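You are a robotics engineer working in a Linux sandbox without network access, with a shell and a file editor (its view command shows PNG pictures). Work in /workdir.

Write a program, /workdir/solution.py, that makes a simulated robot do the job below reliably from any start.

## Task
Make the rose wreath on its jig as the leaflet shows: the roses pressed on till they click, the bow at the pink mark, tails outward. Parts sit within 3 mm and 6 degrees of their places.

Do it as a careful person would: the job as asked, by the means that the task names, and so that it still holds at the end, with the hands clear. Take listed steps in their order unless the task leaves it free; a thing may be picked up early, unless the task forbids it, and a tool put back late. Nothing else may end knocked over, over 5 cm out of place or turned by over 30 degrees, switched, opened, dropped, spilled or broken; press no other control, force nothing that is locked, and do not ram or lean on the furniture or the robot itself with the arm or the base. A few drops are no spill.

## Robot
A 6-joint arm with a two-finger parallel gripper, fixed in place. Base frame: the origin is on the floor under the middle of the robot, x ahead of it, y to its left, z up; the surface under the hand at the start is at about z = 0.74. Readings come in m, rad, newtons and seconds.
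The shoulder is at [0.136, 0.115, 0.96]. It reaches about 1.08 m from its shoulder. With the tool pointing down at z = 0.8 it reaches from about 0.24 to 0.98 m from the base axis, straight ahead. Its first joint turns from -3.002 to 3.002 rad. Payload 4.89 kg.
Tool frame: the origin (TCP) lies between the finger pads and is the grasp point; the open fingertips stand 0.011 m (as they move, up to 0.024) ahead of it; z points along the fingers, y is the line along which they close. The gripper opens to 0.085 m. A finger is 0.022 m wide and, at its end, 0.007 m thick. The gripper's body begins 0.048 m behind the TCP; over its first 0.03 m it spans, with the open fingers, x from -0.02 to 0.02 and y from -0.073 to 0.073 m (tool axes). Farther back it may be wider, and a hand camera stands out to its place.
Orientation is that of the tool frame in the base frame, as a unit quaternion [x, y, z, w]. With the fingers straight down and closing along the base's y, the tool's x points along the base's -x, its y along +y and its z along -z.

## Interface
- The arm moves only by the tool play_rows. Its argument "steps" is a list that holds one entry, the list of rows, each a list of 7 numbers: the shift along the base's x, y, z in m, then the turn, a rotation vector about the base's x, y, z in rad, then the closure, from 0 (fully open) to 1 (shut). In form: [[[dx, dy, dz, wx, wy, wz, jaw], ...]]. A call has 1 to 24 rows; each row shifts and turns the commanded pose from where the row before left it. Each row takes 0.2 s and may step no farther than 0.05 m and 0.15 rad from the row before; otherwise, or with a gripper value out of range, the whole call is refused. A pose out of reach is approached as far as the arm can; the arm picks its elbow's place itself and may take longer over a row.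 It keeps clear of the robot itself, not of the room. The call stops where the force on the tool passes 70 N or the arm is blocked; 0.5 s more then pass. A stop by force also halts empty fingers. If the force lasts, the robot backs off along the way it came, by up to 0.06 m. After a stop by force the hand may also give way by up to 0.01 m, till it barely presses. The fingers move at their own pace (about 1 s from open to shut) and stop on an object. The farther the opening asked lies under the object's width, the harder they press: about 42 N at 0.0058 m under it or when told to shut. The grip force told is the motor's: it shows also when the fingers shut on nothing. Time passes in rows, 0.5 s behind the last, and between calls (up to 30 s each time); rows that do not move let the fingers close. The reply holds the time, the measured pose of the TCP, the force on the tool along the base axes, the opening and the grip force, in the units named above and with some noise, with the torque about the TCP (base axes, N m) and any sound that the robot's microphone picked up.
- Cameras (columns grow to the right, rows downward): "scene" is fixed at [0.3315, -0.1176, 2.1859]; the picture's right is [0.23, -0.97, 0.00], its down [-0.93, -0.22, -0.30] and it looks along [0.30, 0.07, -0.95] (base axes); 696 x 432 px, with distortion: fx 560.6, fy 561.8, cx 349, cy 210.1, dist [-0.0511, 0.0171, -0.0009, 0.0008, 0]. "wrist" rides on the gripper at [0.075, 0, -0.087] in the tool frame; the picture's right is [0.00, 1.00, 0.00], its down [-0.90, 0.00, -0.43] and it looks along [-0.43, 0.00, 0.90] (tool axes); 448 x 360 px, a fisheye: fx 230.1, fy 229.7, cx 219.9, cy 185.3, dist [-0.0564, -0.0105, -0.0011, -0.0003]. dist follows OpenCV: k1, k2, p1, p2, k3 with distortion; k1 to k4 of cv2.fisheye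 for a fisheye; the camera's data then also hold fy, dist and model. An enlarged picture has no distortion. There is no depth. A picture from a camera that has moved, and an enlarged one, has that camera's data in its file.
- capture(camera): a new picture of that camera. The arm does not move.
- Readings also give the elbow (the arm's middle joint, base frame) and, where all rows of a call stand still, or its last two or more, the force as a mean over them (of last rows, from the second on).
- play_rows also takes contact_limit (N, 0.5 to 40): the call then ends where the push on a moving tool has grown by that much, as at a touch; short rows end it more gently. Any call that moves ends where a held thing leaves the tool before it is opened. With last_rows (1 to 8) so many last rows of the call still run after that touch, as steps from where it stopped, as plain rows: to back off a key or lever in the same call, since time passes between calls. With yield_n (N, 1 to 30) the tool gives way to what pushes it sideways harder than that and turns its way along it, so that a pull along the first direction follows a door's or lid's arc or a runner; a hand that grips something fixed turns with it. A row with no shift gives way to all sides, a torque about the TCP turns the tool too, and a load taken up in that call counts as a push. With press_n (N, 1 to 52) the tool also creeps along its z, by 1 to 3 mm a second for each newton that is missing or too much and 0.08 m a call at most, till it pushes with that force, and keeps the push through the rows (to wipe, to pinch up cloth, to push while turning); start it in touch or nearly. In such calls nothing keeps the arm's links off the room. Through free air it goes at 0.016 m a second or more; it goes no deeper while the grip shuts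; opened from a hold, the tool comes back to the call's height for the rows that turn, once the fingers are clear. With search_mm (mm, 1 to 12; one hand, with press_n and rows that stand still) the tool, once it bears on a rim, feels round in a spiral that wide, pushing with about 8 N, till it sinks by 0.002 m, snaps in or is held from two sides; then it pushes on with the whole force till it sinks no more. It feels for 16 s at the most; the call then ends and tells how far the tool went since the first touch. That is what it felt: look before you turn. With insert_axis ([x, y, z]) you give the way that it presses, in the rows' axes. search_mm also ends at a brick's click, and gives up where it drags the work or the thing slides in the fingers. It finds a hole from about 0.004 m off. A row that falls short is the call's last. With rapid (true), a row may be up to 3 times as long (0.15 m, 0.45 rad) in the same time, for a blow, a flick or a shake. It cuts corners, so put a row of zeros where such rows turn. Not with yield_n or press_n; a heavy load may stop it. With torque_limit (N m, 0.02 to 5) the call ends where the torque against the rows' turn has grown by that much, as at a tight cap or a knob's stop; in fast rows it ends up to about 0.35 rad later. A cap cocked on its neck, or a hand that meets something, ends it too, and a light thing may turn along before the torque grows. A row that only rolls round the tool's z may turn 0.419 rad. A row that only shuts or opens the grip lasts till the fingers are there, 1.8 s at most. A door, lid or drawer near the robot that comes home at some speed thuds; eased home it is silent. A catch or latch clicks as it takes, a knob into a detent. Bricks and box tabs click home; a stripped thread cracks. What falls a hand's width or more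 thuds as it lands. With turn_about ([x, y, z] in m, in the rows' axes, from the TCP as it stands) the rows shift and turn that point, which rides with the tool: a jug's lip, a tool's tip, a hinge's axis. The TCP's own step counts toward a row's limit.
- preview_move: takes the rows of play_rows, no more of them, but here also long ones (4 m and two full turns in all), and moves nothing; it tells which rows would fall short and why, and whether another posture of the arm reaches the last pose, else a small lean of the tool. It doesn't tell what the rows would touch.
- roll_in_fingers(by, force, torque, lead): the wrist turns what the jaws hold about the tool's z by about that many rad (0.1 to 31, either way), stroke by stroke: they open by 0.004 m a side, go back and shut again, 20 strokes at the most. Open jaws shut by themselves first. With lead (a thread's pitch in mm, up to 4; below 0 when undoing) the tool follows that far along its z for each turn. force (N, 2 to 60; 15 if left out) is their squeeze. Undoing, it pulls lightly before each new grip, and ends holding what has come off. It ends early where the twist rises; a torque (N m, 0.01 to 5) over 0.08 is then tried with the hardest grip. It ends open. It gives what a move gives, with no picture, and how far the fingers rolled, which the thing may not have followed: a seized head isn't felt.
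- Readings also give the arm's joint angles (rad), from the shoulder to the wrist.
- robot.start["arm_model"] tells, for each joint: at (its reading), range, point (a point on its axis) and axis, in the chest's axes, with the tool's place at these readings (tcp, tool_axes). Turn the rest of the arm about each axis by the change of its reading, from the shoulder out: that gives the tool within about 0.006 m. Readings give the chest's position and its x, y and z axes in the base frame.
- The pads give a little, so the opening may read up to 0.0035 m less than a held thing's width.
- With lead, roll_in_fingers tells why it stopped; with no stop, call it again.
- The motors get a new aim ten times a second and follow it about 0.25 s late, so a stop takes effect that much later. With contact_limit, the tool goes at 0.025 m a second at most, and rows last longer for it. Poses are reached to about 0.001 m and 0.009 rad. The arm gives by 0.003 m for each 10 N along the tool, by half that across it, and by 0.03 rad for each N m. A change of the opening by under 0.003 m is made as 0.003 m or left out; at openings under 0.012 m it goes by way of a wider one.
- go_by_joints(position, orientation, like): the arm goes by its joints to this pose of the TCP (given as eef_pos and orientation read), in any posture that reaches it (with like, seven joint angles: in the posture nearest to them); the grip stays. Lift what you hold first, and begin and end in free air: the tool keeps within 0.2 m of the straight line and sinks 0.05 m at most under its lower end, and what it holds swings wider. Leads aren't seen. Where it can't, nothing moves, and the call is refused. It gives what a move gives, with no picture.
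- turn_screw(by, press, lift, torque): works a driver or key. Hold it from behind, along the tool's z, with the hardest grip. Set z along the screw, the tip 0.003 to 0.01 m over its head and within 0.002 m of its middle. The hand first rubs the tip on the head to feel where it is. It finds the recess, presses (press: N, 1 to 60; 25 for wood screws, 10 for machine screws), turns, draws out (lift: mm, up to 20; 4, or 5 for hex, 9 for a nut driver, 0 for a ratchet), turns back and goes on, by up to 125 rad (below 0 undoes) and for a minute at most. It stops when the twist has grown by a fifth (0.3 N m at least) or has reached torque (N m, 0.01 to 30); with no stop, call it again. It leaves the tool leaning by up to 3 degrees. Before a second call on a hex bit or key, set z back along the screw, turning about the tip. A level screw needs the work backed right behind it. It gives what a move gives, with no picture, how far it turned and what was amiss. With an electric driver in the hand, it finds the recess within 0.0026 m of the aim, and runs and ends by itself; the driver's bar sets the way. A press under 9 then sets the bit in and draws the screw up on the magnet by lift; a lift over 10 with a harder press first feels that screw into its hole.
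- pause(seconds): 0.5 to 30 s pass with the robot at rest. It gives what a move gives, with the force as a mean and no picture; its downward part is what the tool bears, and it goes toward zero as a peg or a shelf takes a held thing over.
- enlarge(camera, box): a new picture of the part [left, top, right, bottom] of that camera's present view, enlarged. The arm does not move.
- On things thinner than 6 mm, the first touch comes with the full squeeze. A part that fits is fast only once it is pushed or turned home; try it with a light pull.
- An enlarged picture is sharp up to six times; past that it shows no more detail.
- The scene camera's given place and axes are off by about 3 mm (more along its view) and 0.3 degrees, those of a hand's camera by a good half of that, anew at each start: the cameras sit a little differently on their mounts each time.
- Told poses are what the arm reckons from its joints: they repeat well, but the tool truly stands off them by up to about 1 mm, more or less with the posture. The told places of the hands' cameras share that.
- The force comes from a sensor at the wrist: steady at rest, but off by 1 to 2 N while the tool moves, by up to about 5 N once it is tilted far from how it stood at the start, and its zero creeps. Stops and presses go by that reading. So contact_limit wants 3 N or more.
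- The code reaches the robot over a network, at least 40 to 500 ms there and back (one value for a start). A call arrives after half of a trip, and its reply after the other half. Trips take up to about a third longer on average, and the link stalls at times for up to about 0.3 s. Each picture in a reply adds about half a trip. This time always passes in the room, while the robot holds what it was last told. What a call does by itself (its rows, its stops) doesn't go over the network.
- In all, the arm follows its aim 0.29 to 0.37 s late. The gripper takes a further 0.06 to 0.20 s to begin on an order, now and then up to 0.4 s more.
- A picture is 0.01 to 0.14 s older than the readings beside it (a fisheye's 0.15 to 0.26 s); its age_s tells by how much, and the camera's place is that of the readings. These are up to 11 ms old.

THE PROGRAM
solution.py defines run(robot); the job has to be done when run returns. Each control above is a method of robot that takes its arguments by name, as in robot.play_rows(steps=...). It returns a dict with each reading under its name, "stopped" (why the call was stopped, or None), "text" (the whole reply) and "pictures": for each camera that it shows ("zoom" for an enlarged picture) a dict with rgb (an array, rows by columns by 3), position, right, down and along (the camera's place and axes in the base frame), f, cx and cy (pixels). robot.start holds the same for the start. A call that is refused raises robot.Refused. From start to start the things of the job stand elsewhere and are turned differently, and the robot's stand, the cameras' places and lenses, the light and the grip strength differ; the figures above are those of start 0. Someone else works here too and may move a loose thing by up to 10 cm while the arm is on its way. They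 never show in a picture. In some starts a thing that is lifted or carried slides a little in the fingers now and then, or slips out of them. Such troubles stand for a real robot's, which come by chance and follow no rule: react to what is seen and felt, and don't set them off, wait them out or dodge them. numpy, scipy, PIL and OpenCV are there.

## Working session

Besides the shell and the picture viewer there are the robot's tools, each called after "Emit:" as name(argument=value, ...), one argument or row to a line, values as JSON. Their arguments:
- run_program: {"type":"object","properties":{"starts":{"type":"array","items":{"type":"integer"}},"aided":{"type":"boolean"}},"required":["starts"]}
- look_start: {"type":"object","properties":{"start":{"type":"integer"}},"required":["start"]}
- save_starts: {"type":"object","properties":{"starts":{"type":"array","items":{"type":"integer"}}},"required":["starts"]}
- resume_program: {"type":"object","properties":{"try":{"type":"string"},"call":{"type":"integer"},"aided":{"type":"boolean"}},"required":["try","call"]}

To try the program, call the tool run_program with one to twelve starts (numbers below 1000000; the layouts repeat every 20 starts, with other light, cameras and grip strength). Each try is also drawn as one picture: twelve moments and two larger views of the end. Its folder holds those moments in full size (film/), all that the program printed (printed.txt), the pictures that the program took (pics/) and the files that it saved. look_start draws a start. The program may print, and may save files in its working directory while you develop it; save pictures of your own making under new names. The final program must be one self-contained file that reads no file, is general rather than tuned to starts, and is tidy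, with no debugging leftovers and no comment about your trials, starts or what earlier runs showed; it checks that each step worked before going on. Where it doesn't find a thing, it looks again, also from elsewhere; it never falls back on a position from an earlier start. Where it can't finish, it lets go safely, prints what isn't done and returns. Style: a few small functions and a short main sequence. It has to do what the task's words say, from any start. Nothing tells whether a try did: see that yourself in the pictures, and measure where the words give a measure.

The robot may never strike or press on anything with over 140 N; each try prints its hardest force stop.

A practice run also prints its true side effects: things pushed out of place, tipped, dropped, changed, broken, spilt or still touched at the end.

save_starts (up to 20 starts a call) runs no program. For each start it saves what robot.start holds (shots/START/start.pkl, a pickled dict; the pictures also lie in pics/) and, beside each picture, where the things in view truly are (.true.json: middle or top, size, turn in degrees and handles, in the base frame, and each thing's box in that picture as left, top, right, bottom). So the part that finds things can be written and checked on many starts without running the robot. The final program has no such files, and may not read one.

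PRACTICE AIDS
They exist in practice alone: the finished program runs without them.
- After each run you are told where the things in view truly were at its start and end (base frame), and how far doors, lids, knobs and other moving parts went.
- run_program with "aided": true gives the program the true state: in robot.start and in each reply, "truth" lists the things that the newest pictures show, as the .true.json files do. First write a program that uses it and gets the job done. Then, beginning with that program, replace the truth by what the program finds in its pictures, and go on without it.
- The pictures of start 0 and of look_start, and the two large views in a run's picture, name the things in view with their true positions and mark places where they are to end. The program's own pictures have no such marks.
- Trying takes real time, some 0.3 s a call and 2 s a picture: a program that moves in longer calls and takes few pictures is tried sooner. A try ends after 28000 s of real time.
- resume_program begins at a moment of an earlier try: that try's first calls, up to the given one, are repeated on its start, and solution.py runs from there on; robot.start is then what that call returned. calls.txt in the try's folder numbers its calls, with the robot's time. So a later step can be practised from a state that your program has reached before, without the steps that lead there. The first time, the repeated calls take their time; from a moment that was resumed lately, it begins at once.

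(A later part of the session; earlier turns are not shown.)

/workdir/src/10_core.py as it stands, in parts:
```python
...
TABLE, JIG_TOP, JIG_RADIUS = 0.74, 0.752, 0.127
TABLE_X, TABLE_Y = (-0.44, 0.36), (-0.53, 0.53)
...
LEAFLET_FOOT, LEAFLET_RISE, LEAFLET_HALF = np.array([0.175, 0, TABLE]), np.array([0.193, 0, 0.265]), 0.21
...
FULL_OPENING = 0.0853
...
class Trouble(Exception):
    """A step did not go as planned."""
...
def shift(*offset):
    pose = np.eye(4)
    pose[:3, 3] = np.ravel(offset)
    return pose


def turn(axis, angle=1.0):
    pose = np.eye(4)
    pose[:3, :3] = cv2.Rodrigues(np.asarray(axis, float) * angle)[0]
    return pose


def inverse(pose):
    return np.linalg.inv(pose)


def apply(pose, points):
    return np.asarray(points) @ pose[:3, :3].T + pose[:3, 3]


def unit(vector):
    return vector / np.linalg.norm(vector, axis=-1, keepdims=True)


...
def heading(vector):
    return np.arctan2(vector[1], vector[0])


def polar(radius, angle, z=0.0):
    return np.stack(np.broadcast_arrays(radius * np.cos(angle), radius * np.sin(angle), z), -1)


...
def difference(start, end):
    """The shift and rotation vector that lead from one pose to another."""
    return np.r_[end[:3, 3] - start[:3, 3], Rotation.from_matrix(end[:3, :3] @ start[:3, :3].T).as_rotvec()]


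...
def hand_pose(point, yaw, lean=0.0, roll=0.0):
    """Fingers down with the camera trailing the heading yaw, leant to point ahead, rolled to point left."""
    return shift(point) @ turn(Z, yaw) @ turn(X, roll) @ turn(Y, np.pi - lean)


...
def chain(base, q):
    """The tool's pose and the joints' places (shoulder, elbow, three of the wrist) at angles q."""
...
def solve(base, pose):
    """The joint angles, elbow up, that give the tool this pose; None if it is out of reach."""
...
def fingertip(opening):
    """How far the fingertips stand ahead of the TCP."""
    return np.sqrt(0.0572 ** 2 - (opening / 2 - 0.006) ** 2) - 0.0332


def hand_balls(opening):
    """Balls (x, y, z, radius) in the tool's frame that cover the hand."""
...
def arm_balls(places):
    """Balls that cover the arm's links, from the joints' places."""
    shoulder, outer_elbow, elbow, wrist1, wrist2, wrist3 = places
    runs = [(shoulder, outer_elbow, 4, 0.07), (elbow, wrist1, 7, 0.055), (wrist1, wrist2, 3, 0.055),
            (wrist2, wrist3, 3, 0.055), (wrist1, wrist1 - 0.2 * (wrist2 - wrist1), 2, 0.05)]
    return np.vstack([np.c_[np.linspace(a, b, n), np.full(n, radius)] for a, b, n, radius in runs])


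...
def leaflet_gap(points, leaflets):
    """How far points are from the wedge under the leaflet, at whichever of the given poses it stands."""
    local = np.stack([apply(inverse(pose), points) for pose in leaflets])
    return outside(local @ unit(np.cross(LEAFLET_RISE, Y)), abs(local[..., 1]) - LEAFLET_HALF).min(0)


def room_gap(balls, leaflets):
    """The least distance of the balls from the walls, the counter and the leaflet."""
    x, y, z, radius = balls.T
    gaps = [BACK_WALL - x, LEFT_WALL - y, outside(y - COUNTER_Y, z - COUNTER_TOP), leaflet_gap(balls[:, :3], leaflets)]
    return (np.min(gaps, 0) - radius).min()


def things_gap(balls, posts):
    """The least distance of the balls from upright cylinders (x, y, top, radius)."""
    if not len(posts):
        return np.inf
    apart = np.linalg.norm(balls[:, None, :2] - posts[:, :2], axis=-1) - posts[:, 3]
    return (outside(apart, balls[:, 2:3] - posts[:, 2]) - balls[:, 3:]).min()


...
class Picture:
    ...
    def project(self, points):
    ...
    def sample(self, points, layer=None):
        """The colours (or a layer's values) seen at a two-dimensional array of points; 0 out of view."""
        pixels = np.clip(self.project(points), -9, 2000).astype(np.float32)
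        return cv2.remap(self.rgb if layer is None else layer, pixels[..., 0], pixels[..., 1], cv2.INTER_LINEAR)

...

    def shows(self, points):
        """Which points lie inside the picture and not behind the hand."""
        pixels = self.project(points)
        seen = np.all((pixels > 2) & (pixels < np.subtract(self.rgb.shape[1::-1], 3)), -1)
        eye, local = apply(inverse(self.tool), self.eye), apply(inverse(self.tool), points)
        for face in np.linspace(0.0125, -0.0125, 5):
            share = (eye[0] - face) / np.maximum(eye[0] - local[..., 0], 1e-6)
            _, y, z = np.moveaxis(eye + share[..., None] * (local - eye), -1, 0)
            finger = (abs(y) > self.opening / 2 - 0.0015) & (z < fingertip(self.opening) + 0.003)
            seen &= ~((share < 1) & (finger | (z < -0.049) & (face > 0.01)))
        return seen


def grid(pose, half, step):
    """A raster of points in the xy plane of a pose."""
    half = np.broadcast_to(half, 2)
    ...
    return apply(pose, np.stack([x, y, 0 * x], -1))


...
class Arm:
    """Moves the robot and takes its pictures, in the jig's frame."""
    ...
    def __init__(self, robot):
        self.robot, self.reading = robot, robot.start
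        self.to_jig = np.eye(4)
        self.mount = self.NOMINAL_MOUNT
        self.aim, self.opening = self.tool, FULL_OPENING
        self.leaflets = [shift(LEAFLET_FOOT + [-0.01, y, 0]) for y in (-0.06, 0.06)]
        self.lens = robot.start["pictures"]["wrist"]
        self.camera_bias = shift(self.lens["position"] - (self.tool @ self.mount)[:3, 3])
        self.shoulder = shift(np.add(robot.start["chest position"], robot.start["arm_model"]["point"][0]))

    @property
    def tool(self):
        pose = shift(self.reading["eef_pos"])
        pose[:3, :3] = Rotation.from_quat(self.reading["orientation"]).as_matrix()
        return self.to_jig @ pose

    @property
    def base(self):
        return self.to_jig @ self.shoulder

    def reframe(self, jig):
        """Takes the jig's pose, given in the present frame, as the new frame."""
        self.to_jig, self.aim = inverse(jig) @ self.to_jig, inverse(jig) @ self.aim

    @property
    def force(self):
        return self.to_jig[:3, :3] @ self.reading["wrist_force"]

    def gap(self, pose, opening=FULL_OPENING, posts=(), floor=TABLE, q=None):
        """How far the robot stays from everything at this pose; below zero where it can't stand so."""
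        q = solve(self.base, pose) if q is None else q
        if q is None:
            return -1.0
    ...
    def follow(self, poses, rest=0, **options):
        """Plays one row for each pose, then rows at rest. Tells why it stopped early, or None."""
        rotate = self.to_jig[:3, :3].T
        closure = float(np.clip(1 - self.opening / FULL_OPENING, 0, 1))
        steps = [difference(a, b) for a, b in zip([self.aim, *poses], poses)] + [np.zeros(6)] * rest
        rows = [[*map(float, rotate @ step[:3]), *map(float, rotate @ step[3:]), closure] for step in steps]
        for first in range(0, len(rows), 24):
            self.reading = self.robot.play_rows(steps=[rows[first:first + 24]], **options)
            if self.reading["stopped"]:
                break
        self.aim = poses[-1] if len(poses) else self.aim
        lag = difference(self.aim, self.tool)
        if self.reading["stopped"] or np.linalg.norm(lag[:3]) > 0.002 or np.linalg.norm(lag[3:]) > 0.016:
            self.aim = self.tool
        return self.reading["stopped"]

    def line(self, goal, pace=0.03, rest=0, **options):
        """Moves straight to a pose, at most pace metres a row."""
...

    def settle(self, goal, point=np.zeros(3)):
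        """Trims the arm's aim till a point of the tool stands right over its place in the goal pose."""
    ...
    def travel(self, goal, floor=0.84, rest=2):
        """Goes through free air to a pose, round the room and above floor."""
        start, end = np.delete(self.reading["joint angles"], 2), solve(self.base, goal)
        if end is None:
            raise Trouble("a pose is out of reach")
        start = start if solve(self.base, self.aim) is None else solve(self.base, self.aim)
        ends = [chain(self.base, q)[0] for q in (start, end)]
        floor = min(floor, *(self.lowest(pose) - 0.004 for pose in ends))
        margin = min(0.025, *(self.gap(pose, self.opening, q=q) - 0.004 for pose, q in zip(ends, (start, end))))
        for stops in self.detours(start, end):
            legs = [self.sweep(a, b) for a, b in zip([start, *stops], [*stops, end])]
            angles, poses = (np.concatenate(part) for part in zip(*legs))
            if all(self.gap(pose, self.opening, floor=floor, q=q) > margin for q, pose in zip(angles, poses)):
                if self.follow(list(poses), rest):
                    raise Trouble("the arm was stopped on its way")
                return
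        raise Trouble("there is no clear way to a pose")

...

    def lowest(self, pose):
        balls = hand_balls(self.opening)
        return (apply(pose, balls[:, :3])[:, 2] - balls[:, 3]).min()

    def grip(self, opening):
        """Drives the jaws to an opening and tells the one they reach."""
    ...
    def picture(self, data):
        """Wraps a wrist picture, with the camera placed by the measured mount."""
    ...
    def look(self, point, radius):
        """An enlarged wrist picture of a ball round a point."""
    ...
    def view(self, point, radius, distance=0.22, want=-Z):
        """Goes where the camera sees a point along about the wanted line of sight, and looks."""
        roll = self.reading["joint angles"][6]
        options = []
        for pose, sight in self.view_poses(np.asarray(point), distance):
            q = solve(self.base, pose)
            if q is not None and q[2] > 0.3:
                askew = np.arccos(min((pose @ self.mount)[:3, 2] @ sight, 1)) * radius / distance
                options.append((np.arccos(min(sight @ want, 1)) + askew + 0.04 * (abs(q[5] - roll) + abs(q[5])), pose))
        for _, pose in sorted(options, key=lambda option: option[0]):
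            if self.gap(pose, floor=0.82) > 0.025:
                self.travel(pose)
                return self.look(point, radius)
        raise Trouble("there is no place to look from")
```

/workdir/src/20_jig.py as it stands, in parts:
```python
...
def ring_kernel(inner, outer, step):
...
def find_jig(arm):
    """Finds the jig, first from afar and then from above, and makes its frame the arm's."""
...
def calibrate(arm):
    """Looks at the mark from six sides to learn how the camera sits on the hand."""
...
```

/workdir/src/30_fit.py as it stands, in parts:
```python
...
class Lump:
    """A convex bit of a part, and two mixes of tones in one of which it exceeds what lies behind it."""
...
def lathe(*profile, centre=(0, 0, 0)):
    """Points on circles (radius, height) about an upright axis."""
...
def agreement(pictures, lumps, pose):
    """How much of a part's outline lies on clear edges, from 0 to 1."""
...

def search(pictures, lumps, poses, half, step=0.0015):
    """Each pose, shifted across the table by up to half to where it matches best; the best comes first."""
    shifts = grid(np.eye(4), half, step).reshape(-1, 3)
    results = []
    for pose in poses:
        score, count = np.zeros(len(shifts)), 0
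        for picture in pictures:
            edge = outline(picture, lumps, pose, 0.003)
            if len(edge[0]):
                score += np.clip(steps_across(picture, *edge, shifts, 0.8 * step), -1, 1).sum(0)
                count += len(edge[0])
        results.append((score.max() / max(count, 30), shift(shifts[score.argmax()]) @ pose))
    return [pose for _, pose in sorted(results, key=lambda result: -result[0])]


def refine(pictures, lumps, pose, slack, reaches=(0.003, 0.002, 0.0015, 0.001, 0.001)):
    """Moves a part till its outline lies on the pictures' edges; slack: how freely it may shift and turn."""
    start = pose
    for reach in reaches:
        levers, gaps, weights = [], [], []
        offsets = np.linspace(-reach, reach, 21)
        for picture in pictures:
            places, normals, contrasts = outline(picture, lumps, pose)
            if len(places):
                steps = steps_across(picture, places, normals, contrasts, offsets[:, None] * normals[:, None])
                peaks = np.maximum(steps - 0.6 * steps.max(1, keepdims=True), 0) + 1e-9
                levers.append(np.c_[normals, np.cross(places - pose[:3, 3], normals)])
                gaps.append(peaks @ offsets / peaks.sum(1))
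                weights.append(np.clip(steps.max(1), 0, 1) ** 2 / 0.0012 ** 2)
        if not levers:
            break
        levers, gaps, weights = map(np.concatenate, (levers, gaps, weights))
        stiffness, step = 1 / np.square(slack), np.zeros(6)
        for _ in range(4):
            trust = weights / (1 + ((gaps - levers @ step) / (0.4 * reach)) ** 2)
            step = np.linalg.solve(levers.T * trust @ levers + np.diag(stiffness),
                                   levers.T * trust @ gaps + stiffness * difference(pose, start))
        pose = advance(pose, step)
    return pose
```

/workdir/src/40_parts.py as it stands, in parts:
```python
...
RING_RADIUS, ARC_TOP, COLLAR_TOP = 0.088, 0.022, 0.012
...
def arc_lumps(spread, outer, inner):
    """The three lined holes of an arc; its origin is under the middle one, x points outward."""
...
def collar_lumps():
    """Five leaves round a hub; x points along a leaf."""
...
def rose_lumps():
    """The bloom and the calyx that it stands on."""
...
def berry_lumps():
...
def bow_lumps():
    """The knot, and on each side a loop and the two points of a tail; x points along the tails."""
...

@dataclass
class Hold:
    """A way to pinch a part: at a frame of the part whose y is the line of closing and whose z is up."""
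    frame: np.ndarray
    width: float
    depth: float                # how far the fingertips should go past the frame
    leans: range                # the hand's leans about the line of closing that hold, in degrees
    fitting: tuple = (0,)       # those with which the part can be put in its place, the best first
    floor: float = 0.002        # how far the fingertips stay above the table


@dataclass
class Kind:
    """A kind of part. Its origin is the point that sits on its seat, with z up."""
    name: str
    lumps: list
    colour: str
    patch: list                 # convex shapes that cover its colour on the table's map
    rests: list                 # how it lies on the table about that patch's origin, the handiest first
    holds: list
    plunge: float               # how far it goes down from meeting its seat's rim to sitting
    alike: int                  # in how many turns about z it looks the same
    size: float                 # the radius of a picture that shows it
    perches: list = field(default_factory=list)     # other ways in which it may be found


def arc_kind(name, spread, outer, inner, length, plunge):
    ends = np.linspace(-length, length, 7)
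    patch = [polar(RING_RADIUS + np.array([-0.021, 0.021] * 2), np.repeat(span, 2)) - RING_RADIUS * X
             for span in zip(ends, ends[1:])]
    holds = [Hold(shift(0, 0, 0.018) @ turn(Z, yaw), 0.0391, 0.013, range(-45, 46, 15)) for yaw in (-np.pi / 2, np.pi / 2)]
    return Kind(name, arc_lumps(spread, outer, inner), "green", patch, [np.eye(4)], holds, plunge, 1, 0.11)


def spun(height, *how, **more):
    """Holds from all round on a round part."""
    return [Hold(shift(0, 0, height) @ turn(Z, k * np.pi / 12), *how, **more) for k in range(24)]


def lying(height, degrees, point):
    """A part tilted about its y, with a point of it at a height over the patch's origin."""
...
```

View /tmp/b.png

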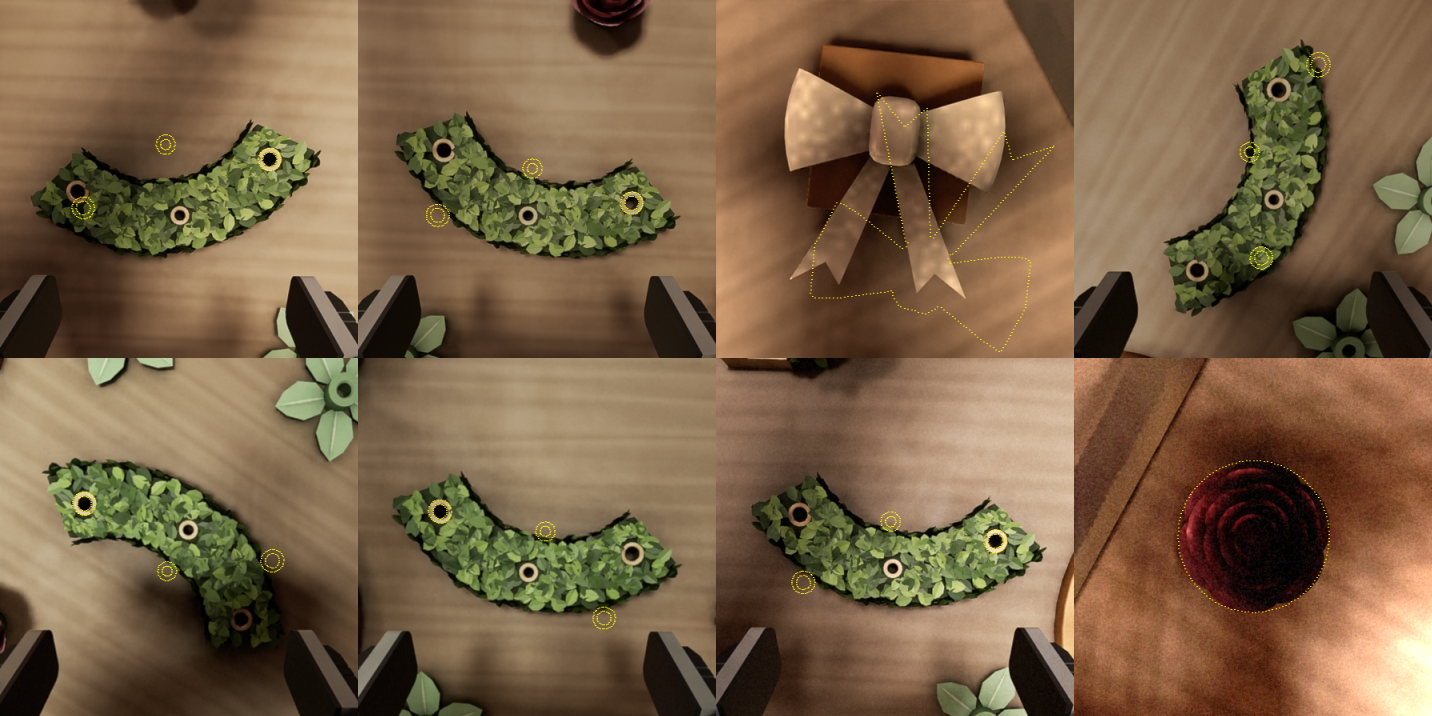

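View /workdir/start0/pics/000_scene.png

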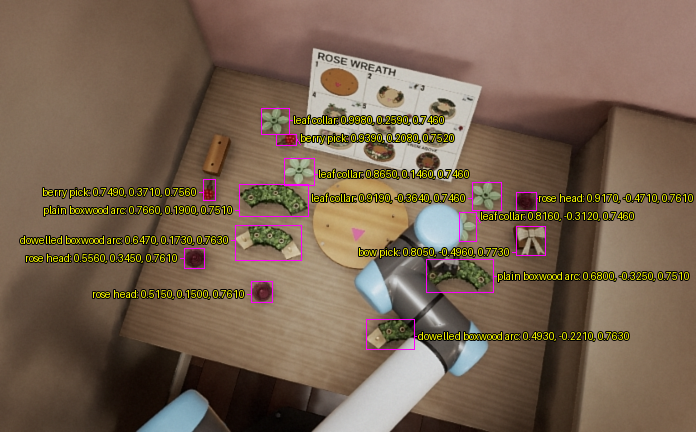

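```bash
cd /workdir && python - <<'EOF'
import re
def sub(path, old, new, count=1):
    s=open(path).read()
    assert old in s, (path, old)
    open(path,'w').write(s.replace(old,new,count))
c='src/10_core.py'
sub(c,'''    def shows(self, points):
        """Which points lie inside the picture and not behind the hand."""''','''    def shows(self, points, margin=0.0015):
        """Which points lie inside the picture and not behind the hand."""''')
sub(c,'''        for face in np.linspace(0.0125, -0.0125, 5):''','''        for face in np.linspace(1, -1, 5) * (0.011 + margin):''')
sub(c,'''            finger = (abs(y) > self.opening / 2 - 0.0015) & (z < fingertip(self.opening) + 0.003)''','''            finger = (abs(y) > self.opening / 2 - margin) & (z < fingertip(self.opening) + 2 * margin)''')
sub(c,'''        self.aim, self.opening = self.tool, FULL_OPENING
''','''        self.aim, self.opening = self.tool, FULL_OPENING
        self.load, self.heard = None, ""
''')
sub(c,'''    @property
    def force(self):
        return self.to_jig[:3, :3] @ self.reading["wrist_force"]

    def gap(self, pose, opening=FULL_OPENING, posts=(), floor=TABLE, q=None):
        """How far the robot stays from everything at this pose; below zero where it can't stand so."""
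        q = solve(self.base, pose) if q is None else q
        if q is None:
            return -1.0
        balls = hand_balls(opening)
        balls = np.vstack([np.c_[apply(pose, balls[:, :3]), balls[:, 3]], arm_balls(chain(self.base, q)[1])])
        if (balls[:, 2] - balls[:, 3]).min() < floor:
            return -1.0
        return min(room_gap(balls, self.leaflets), things_gap(balls, posts))
''','''    def balls(self, pose, opening=None):
        """Balls that cover the hand, and what it holds, at a pose."""
        balls = hand_balls(opening or self.reading["opening"])
        if self.load:
            balls = np.vstack([balls, np.c_[apply(self.load.pose, self.load.kind.body), 0 * self.load.kind.body[:, 0]]])
        return np.c_[apply(pose, balls[:, :3]), balls[:, 3]]

    def lowest(self, pose):
        return (self.balls(pose) @ [0, 0, 1, -1]).min()

    def gap(self, pose, opening=None, floor=TABLE - 0.004, q=None):
        """How far the robot stays from the room at this pose; below zero where it can't stand so."""
        q = solve(self.base, pose) if q is None else q
        if q is None:
            return -1.0
        balls = np.vstack([self.balls(pose, opening), arm_balls(chain(self.base, q)[1])])
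        return room_gap(balls, self.leaflets) if (balls @ [0, 0, 1, -1]).min() > floor else -1.0
''')
sub(c,'''            self.reading = self.robot.play_rows(steps=[rows[first:first + 24]], **options)
''','''            self.reading = self.robot.play_rows(steps=[rows[first:first + 24]], **options)
            self.heard += "".join(line for line in self.reading["text"].splitlines() if "heard" in line)
''')
sub(c,'''self.gap(pose, self.opening, q=q)''','''self.gap(pose, q=q)''')
sub(c,'''self.gap(pose, self.opening, floor=floor, q=q)''','''self.gap(pose, floor=floor, q=q)''')
sub(c,'''    def lowest(self, pose):
        balls = hand_balls(self.opening)
        return (apply(pose, balls[:, :3])[:, 2] - balls[:, 3]).min()

''','')
sub(c,'''            if self.gap(pose, floor=0.82) > 0.025:
                self.travel(pose)''','''            sight = np.linspace(point, (pose @ self.mount)[:3, 3], 12)[2:]
            if self.gap(pose, floor=0.835) > 0.025 and leaflet_gap(sight, self.leaflets).min() > 0:
                self.travel(pose)''')
f='src/30_fit.py'
sub(f,'''def search(pictures, lumps, poses, half, step=0.0015):
    """Each pose, shifted across the table by up to half to where it matches best; the best comes first."""
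    shifts = grid(np.eye(4), half, step).reshape(-1, 3)''','''def search(pictures, lumps, poses, half, step=0.0015, plane=np.eye(4)):
    """Each pose, shifted in a plane by up to half to where it matches best; the best comes first."""
    shifts = grid(plane, half, step).reshape(-1, 3) - plane[:3, 3]''')
sub(f,'''def refine(pictures, lumps, pose, slack, reaches=(0.003, 0.002, 0.0015, 0.001, 0.001)):
    """Moves a part till its outline lies on the pictures' edges; slack: how freely it may shift and turn."""
    start = pose
''','''def refine(pictures, lumps, pose, slack, axes=np.eye(4), reaches=(0.003, 0.002, 0.0015, 0.001, 0.001)):
    """Moves a part till its outline lies on the pictures' edges; slack: how freely it shifts and turns in axes."""
    start, freedoms = pose, np.kron(np.eye(2), axes[:3, :3]) / slack
    stiffness = freedoms @ freedoms.T
''')
sub(f,'''        stiffness, step = 1 / np.square(slack), np.zeros(6)
''','''        step = np.zeros(6)
''')
sub(f,'''levers + np.diag(stiffness),
                                   levers.T * trust @ gaps + stiffness * difference(pose, start))''','''levers + stiffness,
                                   levers.T * trust @ gaps + stiffness @ difference(pose, start))''')
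open(f,'a').write('''

def best_fit(pictures, lumps, poses):
    """The one of the poses that agrees best with the pictures, and how well it does."""
    return max(((pose, agreement(pictures, lumps, pose)) for pose in poses), key=lambda option: option[1])
''')
p='src/40_parts.py'
s=open(p).read()
s=s[:s.index('@dataclass\nclass Hold')]+'''@dataclass
class Hold:
    """A way to pinch a part: at a frame of the part whose y is the line of closing and whose z is up."""
    frame: np.ndarray
    width: float
    depth: float                # how far the fingertips should go past the frame
    leans: range                # the hand's leans about the line of closing that hold, in degrees
    fitting: tuple = (0,)       # those with which the part can be put in its place, the best first
    floor: float = 0.002        # how far the fingertips stay above what the part lies on

    @property
    def opening(self):
        return min(self.width + 0.018, FULL_OPENING)


@dataclass
class Kind:
    """A kind of part. Its origin is the point that sits on its seat, with z up."""
    name: str
    lumps: list
    colour: str
    patch: list                 # convex shapes that cover its colour on the table's map
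    rests: list                 # how it lies on the table about that patch's origin, the handiest first
    holds: list
    plunge: float               # how far it goes down from meeting its seat's rim to sitting
    alike: int                  # in how many turns about z it looks the same
    size: float                 # the radius of a picture that shows it
    perches: list = field(default_factory=list)     # other ways in which it may be found
    sure: float = 0.55          # the agreement of its outline that tells it from other things

    @cached_property
    def shapes(self):
        return ring_piece(0.98) if self.lumps[0].inlaid else [lump.points for lump in self.lumps]

    @cached_property
    def body(self):
        points = np.vstack(self.shapes)
        return points[::1 + len(points) // 120]

    def turns(self, pose):
        """All poses in which the part looks as at this one."""
        return [pose @ turn(Z, 2 * np.pi * k / self.alike) for k in range(self.alike)]


def ring_piece(length):
    """Convex shapes that cover the ring to both sides of an arc's origin."""
    ends = np.linspace(-length, length, 7)
    return [polar(RING_RADIUS + np.array([-0.021, 0.021] * 2), np.repeat(span, 2)) - RING_RADIUS * X
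            for span in zip(ends, ends[1:])]


def holds(height, yaws, *how, **more):
    return [Hold(shift(0, 0, height) @ turn(Z, np.radians(yaw)), *how, **more) for yaw in yaws]


def lying(height, degrees, point):
    """A part tilted about its y, with a point of it at a height over the patch's origin."""
    return shift(0, 0, height) @ turn(Y, np.radians(degrees)) @ shift(-np.array(point))


UPRIGHT = np.eye(4)
ARC_HOLDS = holds(0.018, (-90, 90), 0.0391, 0.013, range(-45, 46, 15))
DOWELLED_ARC = Kind("dowelled arc", arc_lumps(np.pi / 8, 0.0063, 0.0034), "green", ring_piece(0.59), [UPRIGHT],
                    ARC_HOLDS, 0.015, 1, 0.1, sure=0.78)
PLAIN_ARC = Kind("plain arc", arc_lumps(np.pi / 4, 0.0072, 0.0045), "green", ring_piece(0.98), [UPRIGHT],
                 ARC_HOLDS, 0.034, 1, 0.11)
COLLAR = Kind("leaf collar", collar_lumps(), "green", [lathe((0.034, 0))], [UPRIGHT],
              holds(0.012, (0, 18, 36, 54), 0.0206, 0.0055, range(-48, 49, 12), floor=0.0065), 0.023, 5, 0.065)
ROSE = Kind("rose", rose_lumps(), "red", [lathe((0.025, 0))], [UPRIGHT],
            holds(0.026, (0,), 0.0492, 0.011, range(-135, 136, 15)), 0.011, 24, 0.055)
BERRY = Kind("berry pick", berry_lumps(), "red", [lathe((0.015, 0))], [lying(0.0157, 90, (0, 0, 0.026))],
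             holds(0.024, (0,), 0.031, 0.011, range(-150, 151, 15), (45, 60, 30)), 0.019, 24, 0.06,
             [lying(height, tilt, (0, 0, 0.026)) for height, tilt in ((0.017, 70), (0.022, 95), (0.018, 130))])
BOW = Kind("bow", bow_lumps(), "cream", [lathe((0.028, 0))], [lying(0.0176, 28, (0, 0, 0)) @ shift(-0.018, 0, -0.0096)],
           holds(0.026, (-90, 90), 0.022, 0.007, range(-45, 46, 15)), 0.019, 1, 0.075, [shift(-0.01, 0, 0.028)])
'''
open(p,'w').write(s)
EOF
cat > src/50_table.py <<'EOF'


# ---------------------------------------------------------------- what lies on the table

def find_leaflet(picture):
    """The pose of the middle of the leaflet's lower edge."""
    card = [Lump(np.array([rise * LEAFLET_RISE + side * LEAFLET_HALF * Y for rise in (0, 0.6) for side in (-1, 1)]),
                 (0.5, -3, -1))]
    guesses = [shift(LEAFLET_FOOT) @ turn(Z, yaw) for yaw in np.linspace(-0.08, 0.08, 9)]
    pose = search([picture], card, guesses, (0.03, 0.08), 0.003)[0]
    return refine([picture], card, pose, (0.01, 0.01, 1e-4, 1e-4, 1e-4, 0.1), reaches=(0.004, 0.003, 0.002))


class Table:
    """A map of the table's top: for each colour, the cells where a thing of that colour was last seen."""

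    STEP = 0.002
    SEEN_AT = {"green": 0.013, "red": 0.024, "brown": 0.024, "cream": 0.03}
    TOPS = {"green": 0.024, "red": 0.043, "brown": 0.029, "cream": 0.058}

    def __init__(self, leaflets):
        self.leaflets = leaflets
        self.cells = grid(shift(np.mean(TABLE_X), 0, TABLE), (np.ptp(TABLE_X) / 2, TABLE_Y[1]), self.STEP)
        self.layers = {colour: np.zeros(self.cells.shape[:2], np.uint8) for colour in self.TOPS}
        self.built = []

    def sees(self, picture, points):
        """Which points a picture shows with the bare table behind them."""
        under = points + (points - picture.eye) * (points[..., 2:] - TABLE) / (picture.eye[2] - points[..., 2:])
        seen = picture.shows(points, 0.005) & (np.hypot(under[..., 0], under[..., 1]) > JIG_RADIUS + 0.008)
        seen &= (under[..., 0] > TABLE_X[0]) & (under[..., 0] < TABLE_X[1]) & (abs(under[..., 1]) < TABLE_Y[1] + 0.01)
        seen &= np.hypot(points[..., 0], points[..., 1]) > JIG_RADIUS + 0.004
        for share in (0, 0.05, 0.1, 0.2, 0.4):
            seen[seen] = leaflet_gap(under[seen] + share * (picture.eye - under[seen]), self.leaflets) > 0.003
        for kind, seat in self.built:
            cover = cv2.convexHull(np.int32(picture.project(apply(seat, kind.body))))
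            free = cv2.fillConvexPoly(np.ones(picture.rgb.shape[:2], np.uint8), cover, 0)
            seen &= picture.sample(points, cv2.erode(free, np.ones((7, 7)))) > 0
        return seen

    def update(self, picture):
        for colour, height in self.SEEN_AT.items():
            points = self.cells + height * Z
            seen = self.sees(picture, points)
            if seen.sum() < 500:
                continue
            tones = picture.sample(points, cv2.GaussianBlur(picture.tones, (0, 0), 0.8))
            _, red, yellow = np.moveaxis(tones - np.median(tones[seen], 0), -1, 0)
            if colour == "cream":
                level = np.uint8(np.clip(128 + 400 * red * (seen & (abs(red) < 0.2)), 0, 255))
                found = (red - (cv2.medianBlur(level, 51) - 128.0) / 400 < -0.045) & (red > -0.25) & (abs(points[..., 1]) < 0.51)
            else:
                found = {"green": red < -0.28, "red": red - yellow > 0.4, "brown": (red > 0.09) & (yellow > 0.13)}[colour]
            speck = 3 if colour in ("green", "red") else 5
            found = cv2.morphologyEx(np.uint8(found & seen), cv2.MORPH_OPEN, np.ones((speck, speck)))
            self.layers[colour][seen] = found[seen]

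    def painted(self, shapes, margin, cells=None):
        """Which cells lie under any of the convex shapes, or within margin of one."""
        cells = self.cells if cells is None else cells
        mask = np.zeros(cells.shape[:2], np.uint8)
        for points in shapes:
            corners = np.int32(np.round((points - cells[0, 0])[:, 1::-1] / self.STEP))
            cv2.fillConvexPoly(mask, cv2.convexHull(corners), 1)
        return cv2.dilate(mask, ring_kernel(0, margin, self.STEP)) > 0

    def patches(self, kind):
        """Poses on the table where the map shows a patch like this kind's, the likeliest first."""
        cells = grid(np.eye(4), 0.11, self.STEP)
        yaws = np.arange(60 if len(kind.patch) > 1 else 1) * np.pi / 30
        scores = []
        for yaw in yaws:
            inner, outer = (self.painted(apply(turn(Z, yaw), kind.patch), margin, cells) for margin in (0, 0.016))
            mould = cv2.GaussianBlur(np.float32((inner - 0.5 * (outer & ~inner)) / inner.sum()), (0, 0), 2)
            scores.append(cv2.filter2D(self.layers[kind.colour], cv2.CV_32F, mould, borderType=cv2.BORDER_CONSTANT))
        best, patches = np.max(scores, 0), []
        while best.max() > 0.25 and len(patches) < 6:
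            i, j = np.unravel_index(best.argmax(), best.shape)
            patches.append(shift(self.cells[i, j]) @ turn(Z, yaws[np.argmax([score[i, j] for score in scores])]))
            best[self.painted(apply(patches[-1], kind.patch), 0.012)] = 0
        return patches

    def remove(self, kind, pose):
        under = self.painted([apply(pose, points) for points in kind.shapes], 0.009)
        for colour in (kind.colour, "cream"):
            self.layers[colour][under] = 0

    def posts(self, near):
        """All that stands round a point, as upright cylinders (x, y, top, radius)."""
        posts = [[[0, 0, JIG_TOP, JIG_RADIUS]]]
        tops = [apply(seat, kind.body) for kind, seat in self.built]
        tops += [self.cells[::3, ::3][self.layers[colour][::3, ::3] > 0] + top * Z for colour, top in self.TOPS.items()]
        for points in tops:
            points = points[np.linalg.norm(points - near, axis=1) < 0.25]
            posts.append(np.c_[points, np.full(len(points), 0.003)])
        return np.vstack(posts)


def survey(arm, table, sight=-Z):
    """Looks the whole table over."""
    stations = [(0.14, 0.34), (-0.24, 0.34), (-0.22, 0), (-0.24, -0.34), (0.14, -0.34)]
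    for x, y in stations if arm.tool[1, 3] > 0 else stations[::-1]:
        table.update(arm.view(np.array([x, y, TABLE]), 0.28, 0.42, sight))


def look_round(arm, point, radius):
    """Pictures of a point from above and from two sides."""
    away = heading(point - arm.base[:3, 3])
    sights = [-Z] + [polar(np.sin(0.55), away + aside, -np.cos(0.55)) for aside in (-1, 1)]
    return [arm.view(point, radius, want=sight) for sight in sights]


def match(pictures, kind, patch):
    """The pose in which a part near a patch best fits the pictures, and how well it does."""
    guesses = []
    for rest in kind.rests + kind.perches:
        if len(kind.patch) > 1:
            yaws = np.linspace(-0.24, 0.24, 17)
        else:
            period = 2 * np.pi / (kind.alike if rest[2, 2] > 0.999 else 1)
            yaws = np.arange(0, period, 0.105)
        guesses += [patch @ turn(Z, yaw) @ rest for yaw in yaws]
    guesses = search(pictures[:1], kind.lumps, guesses, 0.3 * kind.size, 0.002)[:16]
    guesses = search(pictures, kind.lumps, guesses, 0.003)[:4]
    slack = (0.01, 0.01, 0.003, 0.05, 0.05, 0.1)
    return best_fit(pictures, kind.lumps, [refine(pictures, kind.lumps, pose, slack) for pose in guesses])


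def locate(arm, table, kind, last_seen=None):
    """Finds a loose part of this kind, first where one was last seen, and tells its pose."""
    for sight in (unit(X - 3 * Z), unit(Y - 3 * Z), None):
        places = [patch[:3, 3] for patch in table.patches(kind)]
        for place in places if last_seen is None else [last_seen] + places:
            table.update(arm.view(np.r_[place[:2], TABLE], 0.17, 0.32))
            nearby = [patch for patch in table.patches(kind) if np.linalg.norm(patch[:2, 3] - place[:2]) < 0.13]
            for patch in nearby[:2]:
                pose, fit = match(look_round(arm, apply(patch, 0.02 * Z), kind.size), kind, patch)
                if fit > kind.sure:
                    table.remove(kind, pose)
                    return pose
        if sight is not None:
            survey(arm, table, sight)
    raise Trouble(f"no {kind.name} is in sight")
EOF
cat > src/60_handle.py <<'EOF'


# ---------------------------------------------------------------- choosing how to take a part

@dataclass
class Load:
    """A part in the fingers: its pose in the tool's frame, and whether it can be fitted when held so."""
    kind: Kind
    hold: Hold
    pose: np.ndarray
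    direct: bool


def pinch(kind, part, hold, lean):
    """The tool's pose for a hold on a part, with the pads shifted so as to clear what the part lies on."""
    tool = part @ hold.frame @ hand_pose([0, 0, 0], 0, np.radians(lean))
    across, closing, along = np.abs(tool[2, :3]) + 1e-6
    ground = max(TABLE, apply(part, kind.body)[:, 2].min())
    room = tool[2, 3] - ground - hold.floor - closing * hold.opening / 2
    overlap = np.clip(0.5 * room / across, 0.003, 0.011)
    depth = np.clip((room - overlap * across) / along, 0.003, hold.depth)
    return tool @ shift(np.sign(tool[2, 0]) * (0.011 - overlap), 0, depth - fingertip(hold.width))


def points_down(tool):
    return tool[2, 2] < -0.45 and abs(tool[2, 1]) < 0.55


def raised(tool, height):
    """The tool moved upward in the plane of its pads."""
    return shift(height * unit(Z - tool[:3, 1] * tool[2, 1])) @ tool


def hover(arm, tool, opening=None):
    """A pose in free air over a pose of the tool, nearer the robot if need be; None if there is none."""
    inward = unit((arm.base - tool)[:3, 3] * (X + Y))
    for distance in (0, 0.03, 0.06, 0.1):
        pose = shift(distance * inward + (0.875 - min(tool[2, 3], 0.79)) * Z) @ tool
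        if arm.gap(pose, opening) > 0.002:
            return pose
    return None


def strain(arm, tool, opening, posts):
    """How badly a pose suits the robot: leant, stretched or cramped. It is infinite where it can't be taken."""
    q = solve(arm.base, tool) if points_down(tool) else None
    if q is None:
        return np.inf
    room = min(arm.gap(pose, opening) for pose in (tool, raised(tool, 0.035)))
    if room < 0.002 or hover(arm, tool, opening) is None:
        return np.inf
    crowding = max(0.006 - things_gap(arm.balls(tool, opening), posts), 0)
    return (0.3 * np.arccos(min(-tool[2, 2], 1)) + abs(tool[2, 1]) + 0.05 * abs(q[5]) + 2 * max(0.5 - q[2], 0)
            + 40 * max(0.015 - room, 0) + 70 * crowding)


def seating(arm, table, load, seat):
    """The strain of the handiest pose of the tool that holds a load in its seat, and that pose."""
    posts = table.posts(seat[:3, 3])
    tools = [pose @ inverse(load.pose) for pose in load.kind.turns(seat)]
    return min(((strain(arm, tool, load.hold.opening, posts), tool) for tool in tools), key=lambda option: option[0])


def lay_downs(load):
    """The handiest rest that a load can be laid in, by its rank, and the tool's poses for it about the origin."""
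    for rank, rest in enumerate(load.kind.rests):
        tools = [pose @ inverse(load.pose) for pose in load.kind.turns(rest)]
        if any(map(points_down, tools)):
            return rank, min(filter(points_down, tools), key=lambda tool: abs(tool[2, 1]) + tool[2, 2])
    return np.inf, None


def plan_grasp(arm, table, kind, part, seat):
    """The best way to take a part: its cost, the tool's pose and the load that it gives."""
    posts, options = table.posts(part[:3, 3]), []
    for hold in kind.holds:
        for lean in hold.leans:
            tools = [(pinch(kind, pose, hold, lean), pose) for pose in kind.turns(part)]
            cost, tool, pose = min(((strain(arm, tool, hold.opening, posts), tool, pose) for tool, pose in tools),
                                   key=lambda option: option[0])
            if cost < np.inf:
                load = Load(kind, hold, inverse(tool) @ pose, False)
                options.append((cost + 1.2 + lay_downs(load)[0], tool, load))
                if lean in hold.fitting:
                    cost += seating(arm, table, load, seat)[0] + 0.1 * hold.fitting.index(lean)
                    options.append((cost, tool, Load(kind, hold, load.pose, True)))
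    return min(options + [(np.inf, None, None)], key=lambda option: option[0])


def free_spots(arm, table):
    """Places on the table in front of the jig, the roomiest and nearest first."""
    spots = grid(shift(-0.26, 0, TABLE), (0.09, 0.36), 0.03).reshape(-1, 3)
    rooms = [things_gap(np.array([[*spot, 0]]), table.posts(spot)) for spot in spots]
    return spots[np.argsort(0.05 * np.linalg.norm(spots - arm.tool[:3, 3], axis=1) - np.minimum(rooms, 0.13))]


# ---------------------------------------------------------------- handling a part

def see_load(arm):
    """Measures anew how the held part sits in the fingers; it may have slid in the plane of the pads."""
    load, tool, lumps = arm.load, arm.tool, arm.load.kind.lumps
    if arm.reading["opening"] < load.hold.width - 0.008:
        raise Trouble(f"the {load.kind.name} has slipped out")
    part, pivot = tool @ load.pose, tool @ shift(0, 0, 0.015)
    pictures = [arm.look(apply(part, 0.015 * Z), 0.85 * load.kind.size)]
    kept = refine(pictures, lumps, part, (0.002, 0.001, 0.001, 0.02, 0.02, 0.04), tool)
    guesses = [pivot @ turn(Y, angle) @ inverse(pivot) @ part for angle in np.linspace(-0.4, 0.4, 17)]
    guesses = search(pictures, lumps, guesses, 0.012, plane=tool @ turn(X, np.pi / 2))[:4]
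    slack = (0.004, 0.001, 0.004, 0.04, 0.1, 0.04)
    slid, fit = best_fit(pictures, lumps, [refine(pictures, lumps, pose, slack, tool) for pose in guesses + [kept]])
    if fit < 0.4:
        raise Trouble(f"the {load.kind.name} isn't held as planned")
    load.pose = inverse(tool) @ (slid if fit > agreement(pictures, lumps, kept) + 0.05 else kept)


def rise(arm):
    """Goes straight up, and on into free air."""
    arm.aim = arm.tool
    above = hover(arm, arm.aim)
    if above is not None and above[2, 3] > arm.aim[2, 3] + 0.035:
        arm.line(raised(arm.aim, 0.035), pace=0.007)
    if above is not None and above[2, 3] > arm.aim[2, 3]:
        arm.line(above, pace=0.02, rest=2)


def pick_up(arm, tool, load):
    """Takes a part, after a last look that it still lies there."""
    kind, part = load.kind, tool @ load.pose
    arm.opening = load.hold.opening
    arm.travel(hover(arm, tool, arm.opening), rest=0)
    arm.line(raised(tool, 0.035), pace=0.02, rest=2)
    pictures = [arm.look(apply(part, 0.015 * Z), kind.size)]
    part = refine(pictures, kind.lumps, part, (0.002, 0.002, 0.0003, 0.01, 0.01, 0.03))
    if agreement(pictures, kind.lumps, part) < 0.4:
        raise Trouble(f"the {kind.name} has moved")
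    tool = part @ inverse(load.pose)
    arm.settle(raised(tool, 0.033))
    arm.line(tool, pace=0.003, contact_limit=6)
    if arm.tool[2, 3] > tool[2, 3] + 0.004:
        raise Trouble(f"the fingers can't get round the {kind.name}")
    if abs(arm.grip(0) - load.hold.width) > 0.006:
        raise Trouble(f"the fingers have missed the {kind.name}")
    load.pose = inverse(arm.tool) @ part
    load.pose[1, 3] -= (load.pose @ load.hold.frame)[1, 3]
    arm.load = load
    rise(arm)
    see_load(arm)


def let_go(arm):
    arm.aim = arm.tool
    arm.grip(min(arm.reading["opening"] + 0.016, FULL_OPENING))
    arm.load = None
    rise(arm)
    arm.grip(FULL_OPENING)


def set_down(arm, table, seat):
    """Lays the held part on a free spot, turned so that it is easy to take again. Tells where."""
    load, spot = arm.load, free_spots(arm, table)[0]
    posts, relative = table.posts(spot), lay_downs(load)[1]
    relative = shift(0, 0, 0.03) @ turn(Y, np.pi) if relative is None else relative
    tools = [shift(spot) @ turn(Z, k * np.pi / 4) @ relative for k in range(8)]
    costs = [strain(arm, tool, load.hold.opening, posts) for tool in tools]
    arm.load = None
    costs = [cost + plan_grasp(arm, table, load.kind, tool @ load.pose, seat)[0] for cost, tool in zip(costs, tools)]
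    arm.load, tool = load, tools[np.argmin(costs)]
    arm.travel(hover(arm, tool), rest=0)
    arm.line(shift(0, 0, 0.02) @ tool, pace=0.02)
    arm.line(shift(0, 0, -0.01) @ tool, pace=0.002, contact_limit=4)
    let_go(arm)
    return spot


def lower_into(arm, goal):
    """Lowers the held part into its seat, feeling for it if it meets the rim. Tells whether it went in."""
    load = arm.load
    above = shift(0, 0, load.kind.plunge + 0.004) @ goal
    arm.line(above, pace=0.01, rest=2)
    arm.settle(above, load.pose[:3, 3])
    arm.line(shift(0, 0, -0.003) @ goal, pace=0.0012, contact_limit=6)
    if arm.tool[2, 3] > goal[2, 3] + 0.0035:
        arm.follow([], rest=4, press_n=12, search_mm=4, insert_axis=[0, 0, -1])
    return arm.tool[2, 3] < goal[2, 3] + 0.0035


def click_home(arm):
    """Presses the held rose down, harder each time, till it clicks."""
    for force in (25, 38, 50):
        if "snap" not in arm.heard:
            arm.follow([], rest=8, press_n=force, insert_axis=[0, 0, -1])
    if "snap" not in arm.heard:
        raise Trouble("the rose doesn't click")


def insert(arm, table, seat):
    """Carries the held part over its seat, puts it in and lets go."""
    load = arm.load
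    for attempt in range(3):
        cost, goal = seating(arm, table, load, seat)
        if cost == np.inf:
            break
        part = goal @ load.pose
        arm.travel(hover(arm, goal), rest=0)
        arm.line(shift(0, 0, load.kind.plunge + 0.01) @ goal, pace=0.02, rest=2)
        see_load(arm)
        arm.heard = ""
        if lower_into(arm, part @ inverse(load.pose)):
            if load.kind is ROSE:
                click_home(arm)
            return let_go(arm)
        rise(arm)
        see_load(arm)
    raise Trouble(f"the {load.kind.name} doesn't go into its place")


def check_seated(arm, kind, seat):
    """Looks at a fitted part from three sides."""
    pictures = look_round(arm, apply(seat, 0.015 * Z), kind.size)
    pose = refine(pictures, kind.lumps, seat, (0.003, 0.003, 0.003, 0.05, 0.05, 0.05))
    miss = difference(seat, pose)
    if agreement(pictures, kind.lumps, pose) < 0.4 or np.linalg.norm(miss[:3]) > 0.003 or np.linalg.norm(miss[3:]) > 0.1:
        raise Trouble(f"the {kind.name} doesn't sit in its place")
EOF
cat > src/70_main.py <<'EOF'


# ---------------------------------------------------------------- the job

def on_ring(degrees, height):
    return turn(Z, np.radians(degrees)) @ shift(RING_RADIUS, 0, JIG_TOP + height)


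def steps():
    """The leaflet's steps in their order: each part's kind and its seat."""
    dowels = (45, -45, 135, -135)
    return ([(DOWELLED_ARC, on_ring(angle, 0)) for angle in (90, -90)]
            + [(PLAIN_ARC, on_ring(angle, 0)) for angle in (0, 180)]
            + [(COLLAR, on_ring(angle, ARC_TOP) @ turn(Z, np.radians(-90 - angle))) for angle in dowels]
            + [(ROSE, on_ring(angle, ARC_TOP + COLLAR_TOP)) for angle in dowels]
            + [(BERRY, on_ring(angle, ARC_TOP)) for angle in (90, -90)]
            + [(BOW, on_ring(180, ARC_TOP))])


def free_hand(arm, table, seat):
    """Lays down what the hand still holds and goes into free air. Tells where the part may be now."""
    place = arm.tool[:3, 3]
    if arm.load and arm.grip(0) > 0.01:
        rise(arm)
        return set_down(arm, table, seat)
    let_go(arm)
    return place


def fit_part(arm, table, kind, seat):
    """Brings one part to its seat, by way of a free spot where it can't be taken as it has to be held."""
    last_seen = None
    for attempt in range(8):
        part = locate(arm, table, kind, last_seen)
        try:
            cost, tool, load = plan_grasp(arm, table, kind, part, seat)
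            if cost == np.inf:
                raise Trouble(f"the {kind.name} is out of reach")
            pick_up(arm, tool, load)
            if load.direct:
                insert(arm, table, seat)
                return check_seated(arm, kind, seat)
            last_seen = set_down(arm, table, seat)
        except Trouble as trouble:
            print(f"Trying again: {trouble}.")
            last_seen = free_hand(arm, table, seat)
    raise Trouble(f"the {kind.name} can't be fitted")


def run(robot):
    arm, pending = Arm(robot), steps()
    try:
        find_jig(arm)
        calibrate(arm)
        arm.leaflets = [find_leaflet(arm.view(np.array([0.22, 0, 0.8]), 0.33, 0.4, unit(5 * X - 8 * Z)))]
        table = Table(arm.leaflets)
        survey(arm, table)
        while pending:
            fit_part(arm, table, *pending[0])
            table.built.append(pending.pop(0))
        arm.travel(hand_pose([-0.25, 0, 1.05], 0))
        print("The wreath is made.")
    except (Trouble, robot.Refused) as trouble:
        print(f"Stopped: {trouble}. Not fitted: {', '.join(kind.name for kind, _ in pending)}.")
EOF
python - <<'EOF'
import pickle,json
S=pickle.load(open('/workdir/shots/0/start.pkl','rb'))
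print(S.keys()); print(S['text'][:600])
import glob
f=glob.glob('/workdir/shots/0/pics/*true*'); print(f); print(open(f[0]).read()[:700])
EOF
ls runs/008_start0; grep -n "heard" runs/008_start0/printed.txt | head -3
```

```text
dict_keys(['stopped', 'text', 't', 'eef_pos', 'orientation', 'wrist_force', 'moment', 'opening', 'finger_force', 'joint angles', 'elbow', 'chest position', 'chest axes', 'pictures', 'arm_model'])
t: 0.0
eef_pos: [0.6049, -0.2008, 1.0631]
orientation: [0.0, 1.0, 0.0, 0.0]
wrist_force: [0.0, 0.0, 0.0]
moment: [0.0, 0.0, 0.0]
opening: 0.0853
finger_force: 0.0
joint angles: [-0.585, 0.188, 0.0, 1.567, 1.756, 1.571, -0.586]
elbow: [0.1311, -0.0379, 1.377]
chest position: [-0.0, -0.0001, 0.9601]
chest axes: [[1.0, 0.0, 0.0], [0.0, 1.0, 0.0], [0.0, 0.0, 1.0]]
['/workdir/shots/0/pics/000_wrist.true.json', '/workdir/shots/0/pics/000_scene.true.json']
{"time_s": 0.0, "things": [{"name": "dowelled boxwood arc", "centre": [0.647, 0.173, 0.763], "size": [0.069, 0.182, 0.045], "yaw": 1.0, "tilt": 0, "foot_top_z": [0.74, 0.785], "box": [352, 137, 409, 176]}, {"name": "plain boxwood arc", "centre": [0.766, 0.19, 0.751], "size": [0.069, 0.182, 0.022], "yaw": 3.0, "tilt": 0, "foot_top_z": [0.74, 0.762], "box": [350, 187, 403, 221]}, {"name": "dowelled boxwood arc", "centre": [0.493, -0.221, 0.763], "size": [0.069, 0.182, 0.045], "yaw": 11.0, "tilt": 0, "foot_top_z": [0.74, 0.785], "box": [153, 41, 262, 90]}, {"name": "plain boxwood arc", "centre": [0.68, -0.325, 0.751], "size": [0.069, 0.182, 0.022], "yaw": 9.0, "tilt": 0, "foot_top_z": [0.74, 0.
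REC.pkl
calls.txt
film
film.png
pics
printed.txt
solution.py
94:   left -0.1 t: 375.0 eef_pos: [0.8224, 0.0112, 0.8221] orientation: [-0.001, 1.0, 0.002, 0.005] wrist_force: [-5.4, 1.8, 31.0] mean force: [-4.45, 1.5, 25.45] moment: [0.01, 0.03, 0.02] opening: 0.0496 finger_force: 40.7 joint angles: [-0.164, 0.808, 0.0, 1.274, 2.091, 1.566, -0.164] elbow: [0.3641, -0.0432, 1.254] joints allow a turn about the tool's z of: [3.142, -2.793] chest position: [-0.0008, 0.0001, 0.96] chest axes: [[1.0, 0.0, 0.001], [0.0, 1.0, 0.0], [-0.001, 0.0, 1.0]] heard: snap
109:   left -1.2 t: 422.4 eef_pos: [0.8226, -0.1128, 0.8215] orientation: [0.259, 0.966, -0.001, 0.003] wrist_force: [-0.8, 1.5, 28.7] mean force: [-1.32, 2.57, 24.68] moment: [0.02, 0.05, 0.07] opening: 0.0484 finger_force: 39.9 joint angles: [-0.321, 0.827, 0.0, 1.234, 2.066, 1.573, 0.202] elbow: [0.3591, -0.092, 1.2471] joints allow a turn about the tool's z of: [2.793, -3.142] chest position: [-0.0007, 0.0, 0.9599] chest axes: [[1.0, 0.0, 0.0008], [0.0, 1.0, -0.0001], [-0.0008, 0.0001, 1.0]] heard: snap
124:   left -0.2 t: 474.6 eef_pos: [0.6979, 0.012, 0.8227] orientation: [-0.002, 1.0, -0.003, 0.001] wrist_force: [-7.2, 1.5, 29.7] mean force: [-6.26, 1.41, 24.87] moment: [-0.04, 0.08, 0.08] opening: 0.0496 finger_force: 41.0 joint angles: [-0.19, 0.562, 0.0, 1.717, 2.281, 1.576, -0.194] elbow: [0.2839, -0.036, 1.3192] joints allow a turn about the tool's z of: [3.142, -2.793] chest position: [-0.0007, -0.0002, 0.9601] chest axes: [[1.0, 0.0, 0.0008], [0.0, 1.0, 0.0], [-0.0008, 0.0, 1.0]] heard: snap
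```

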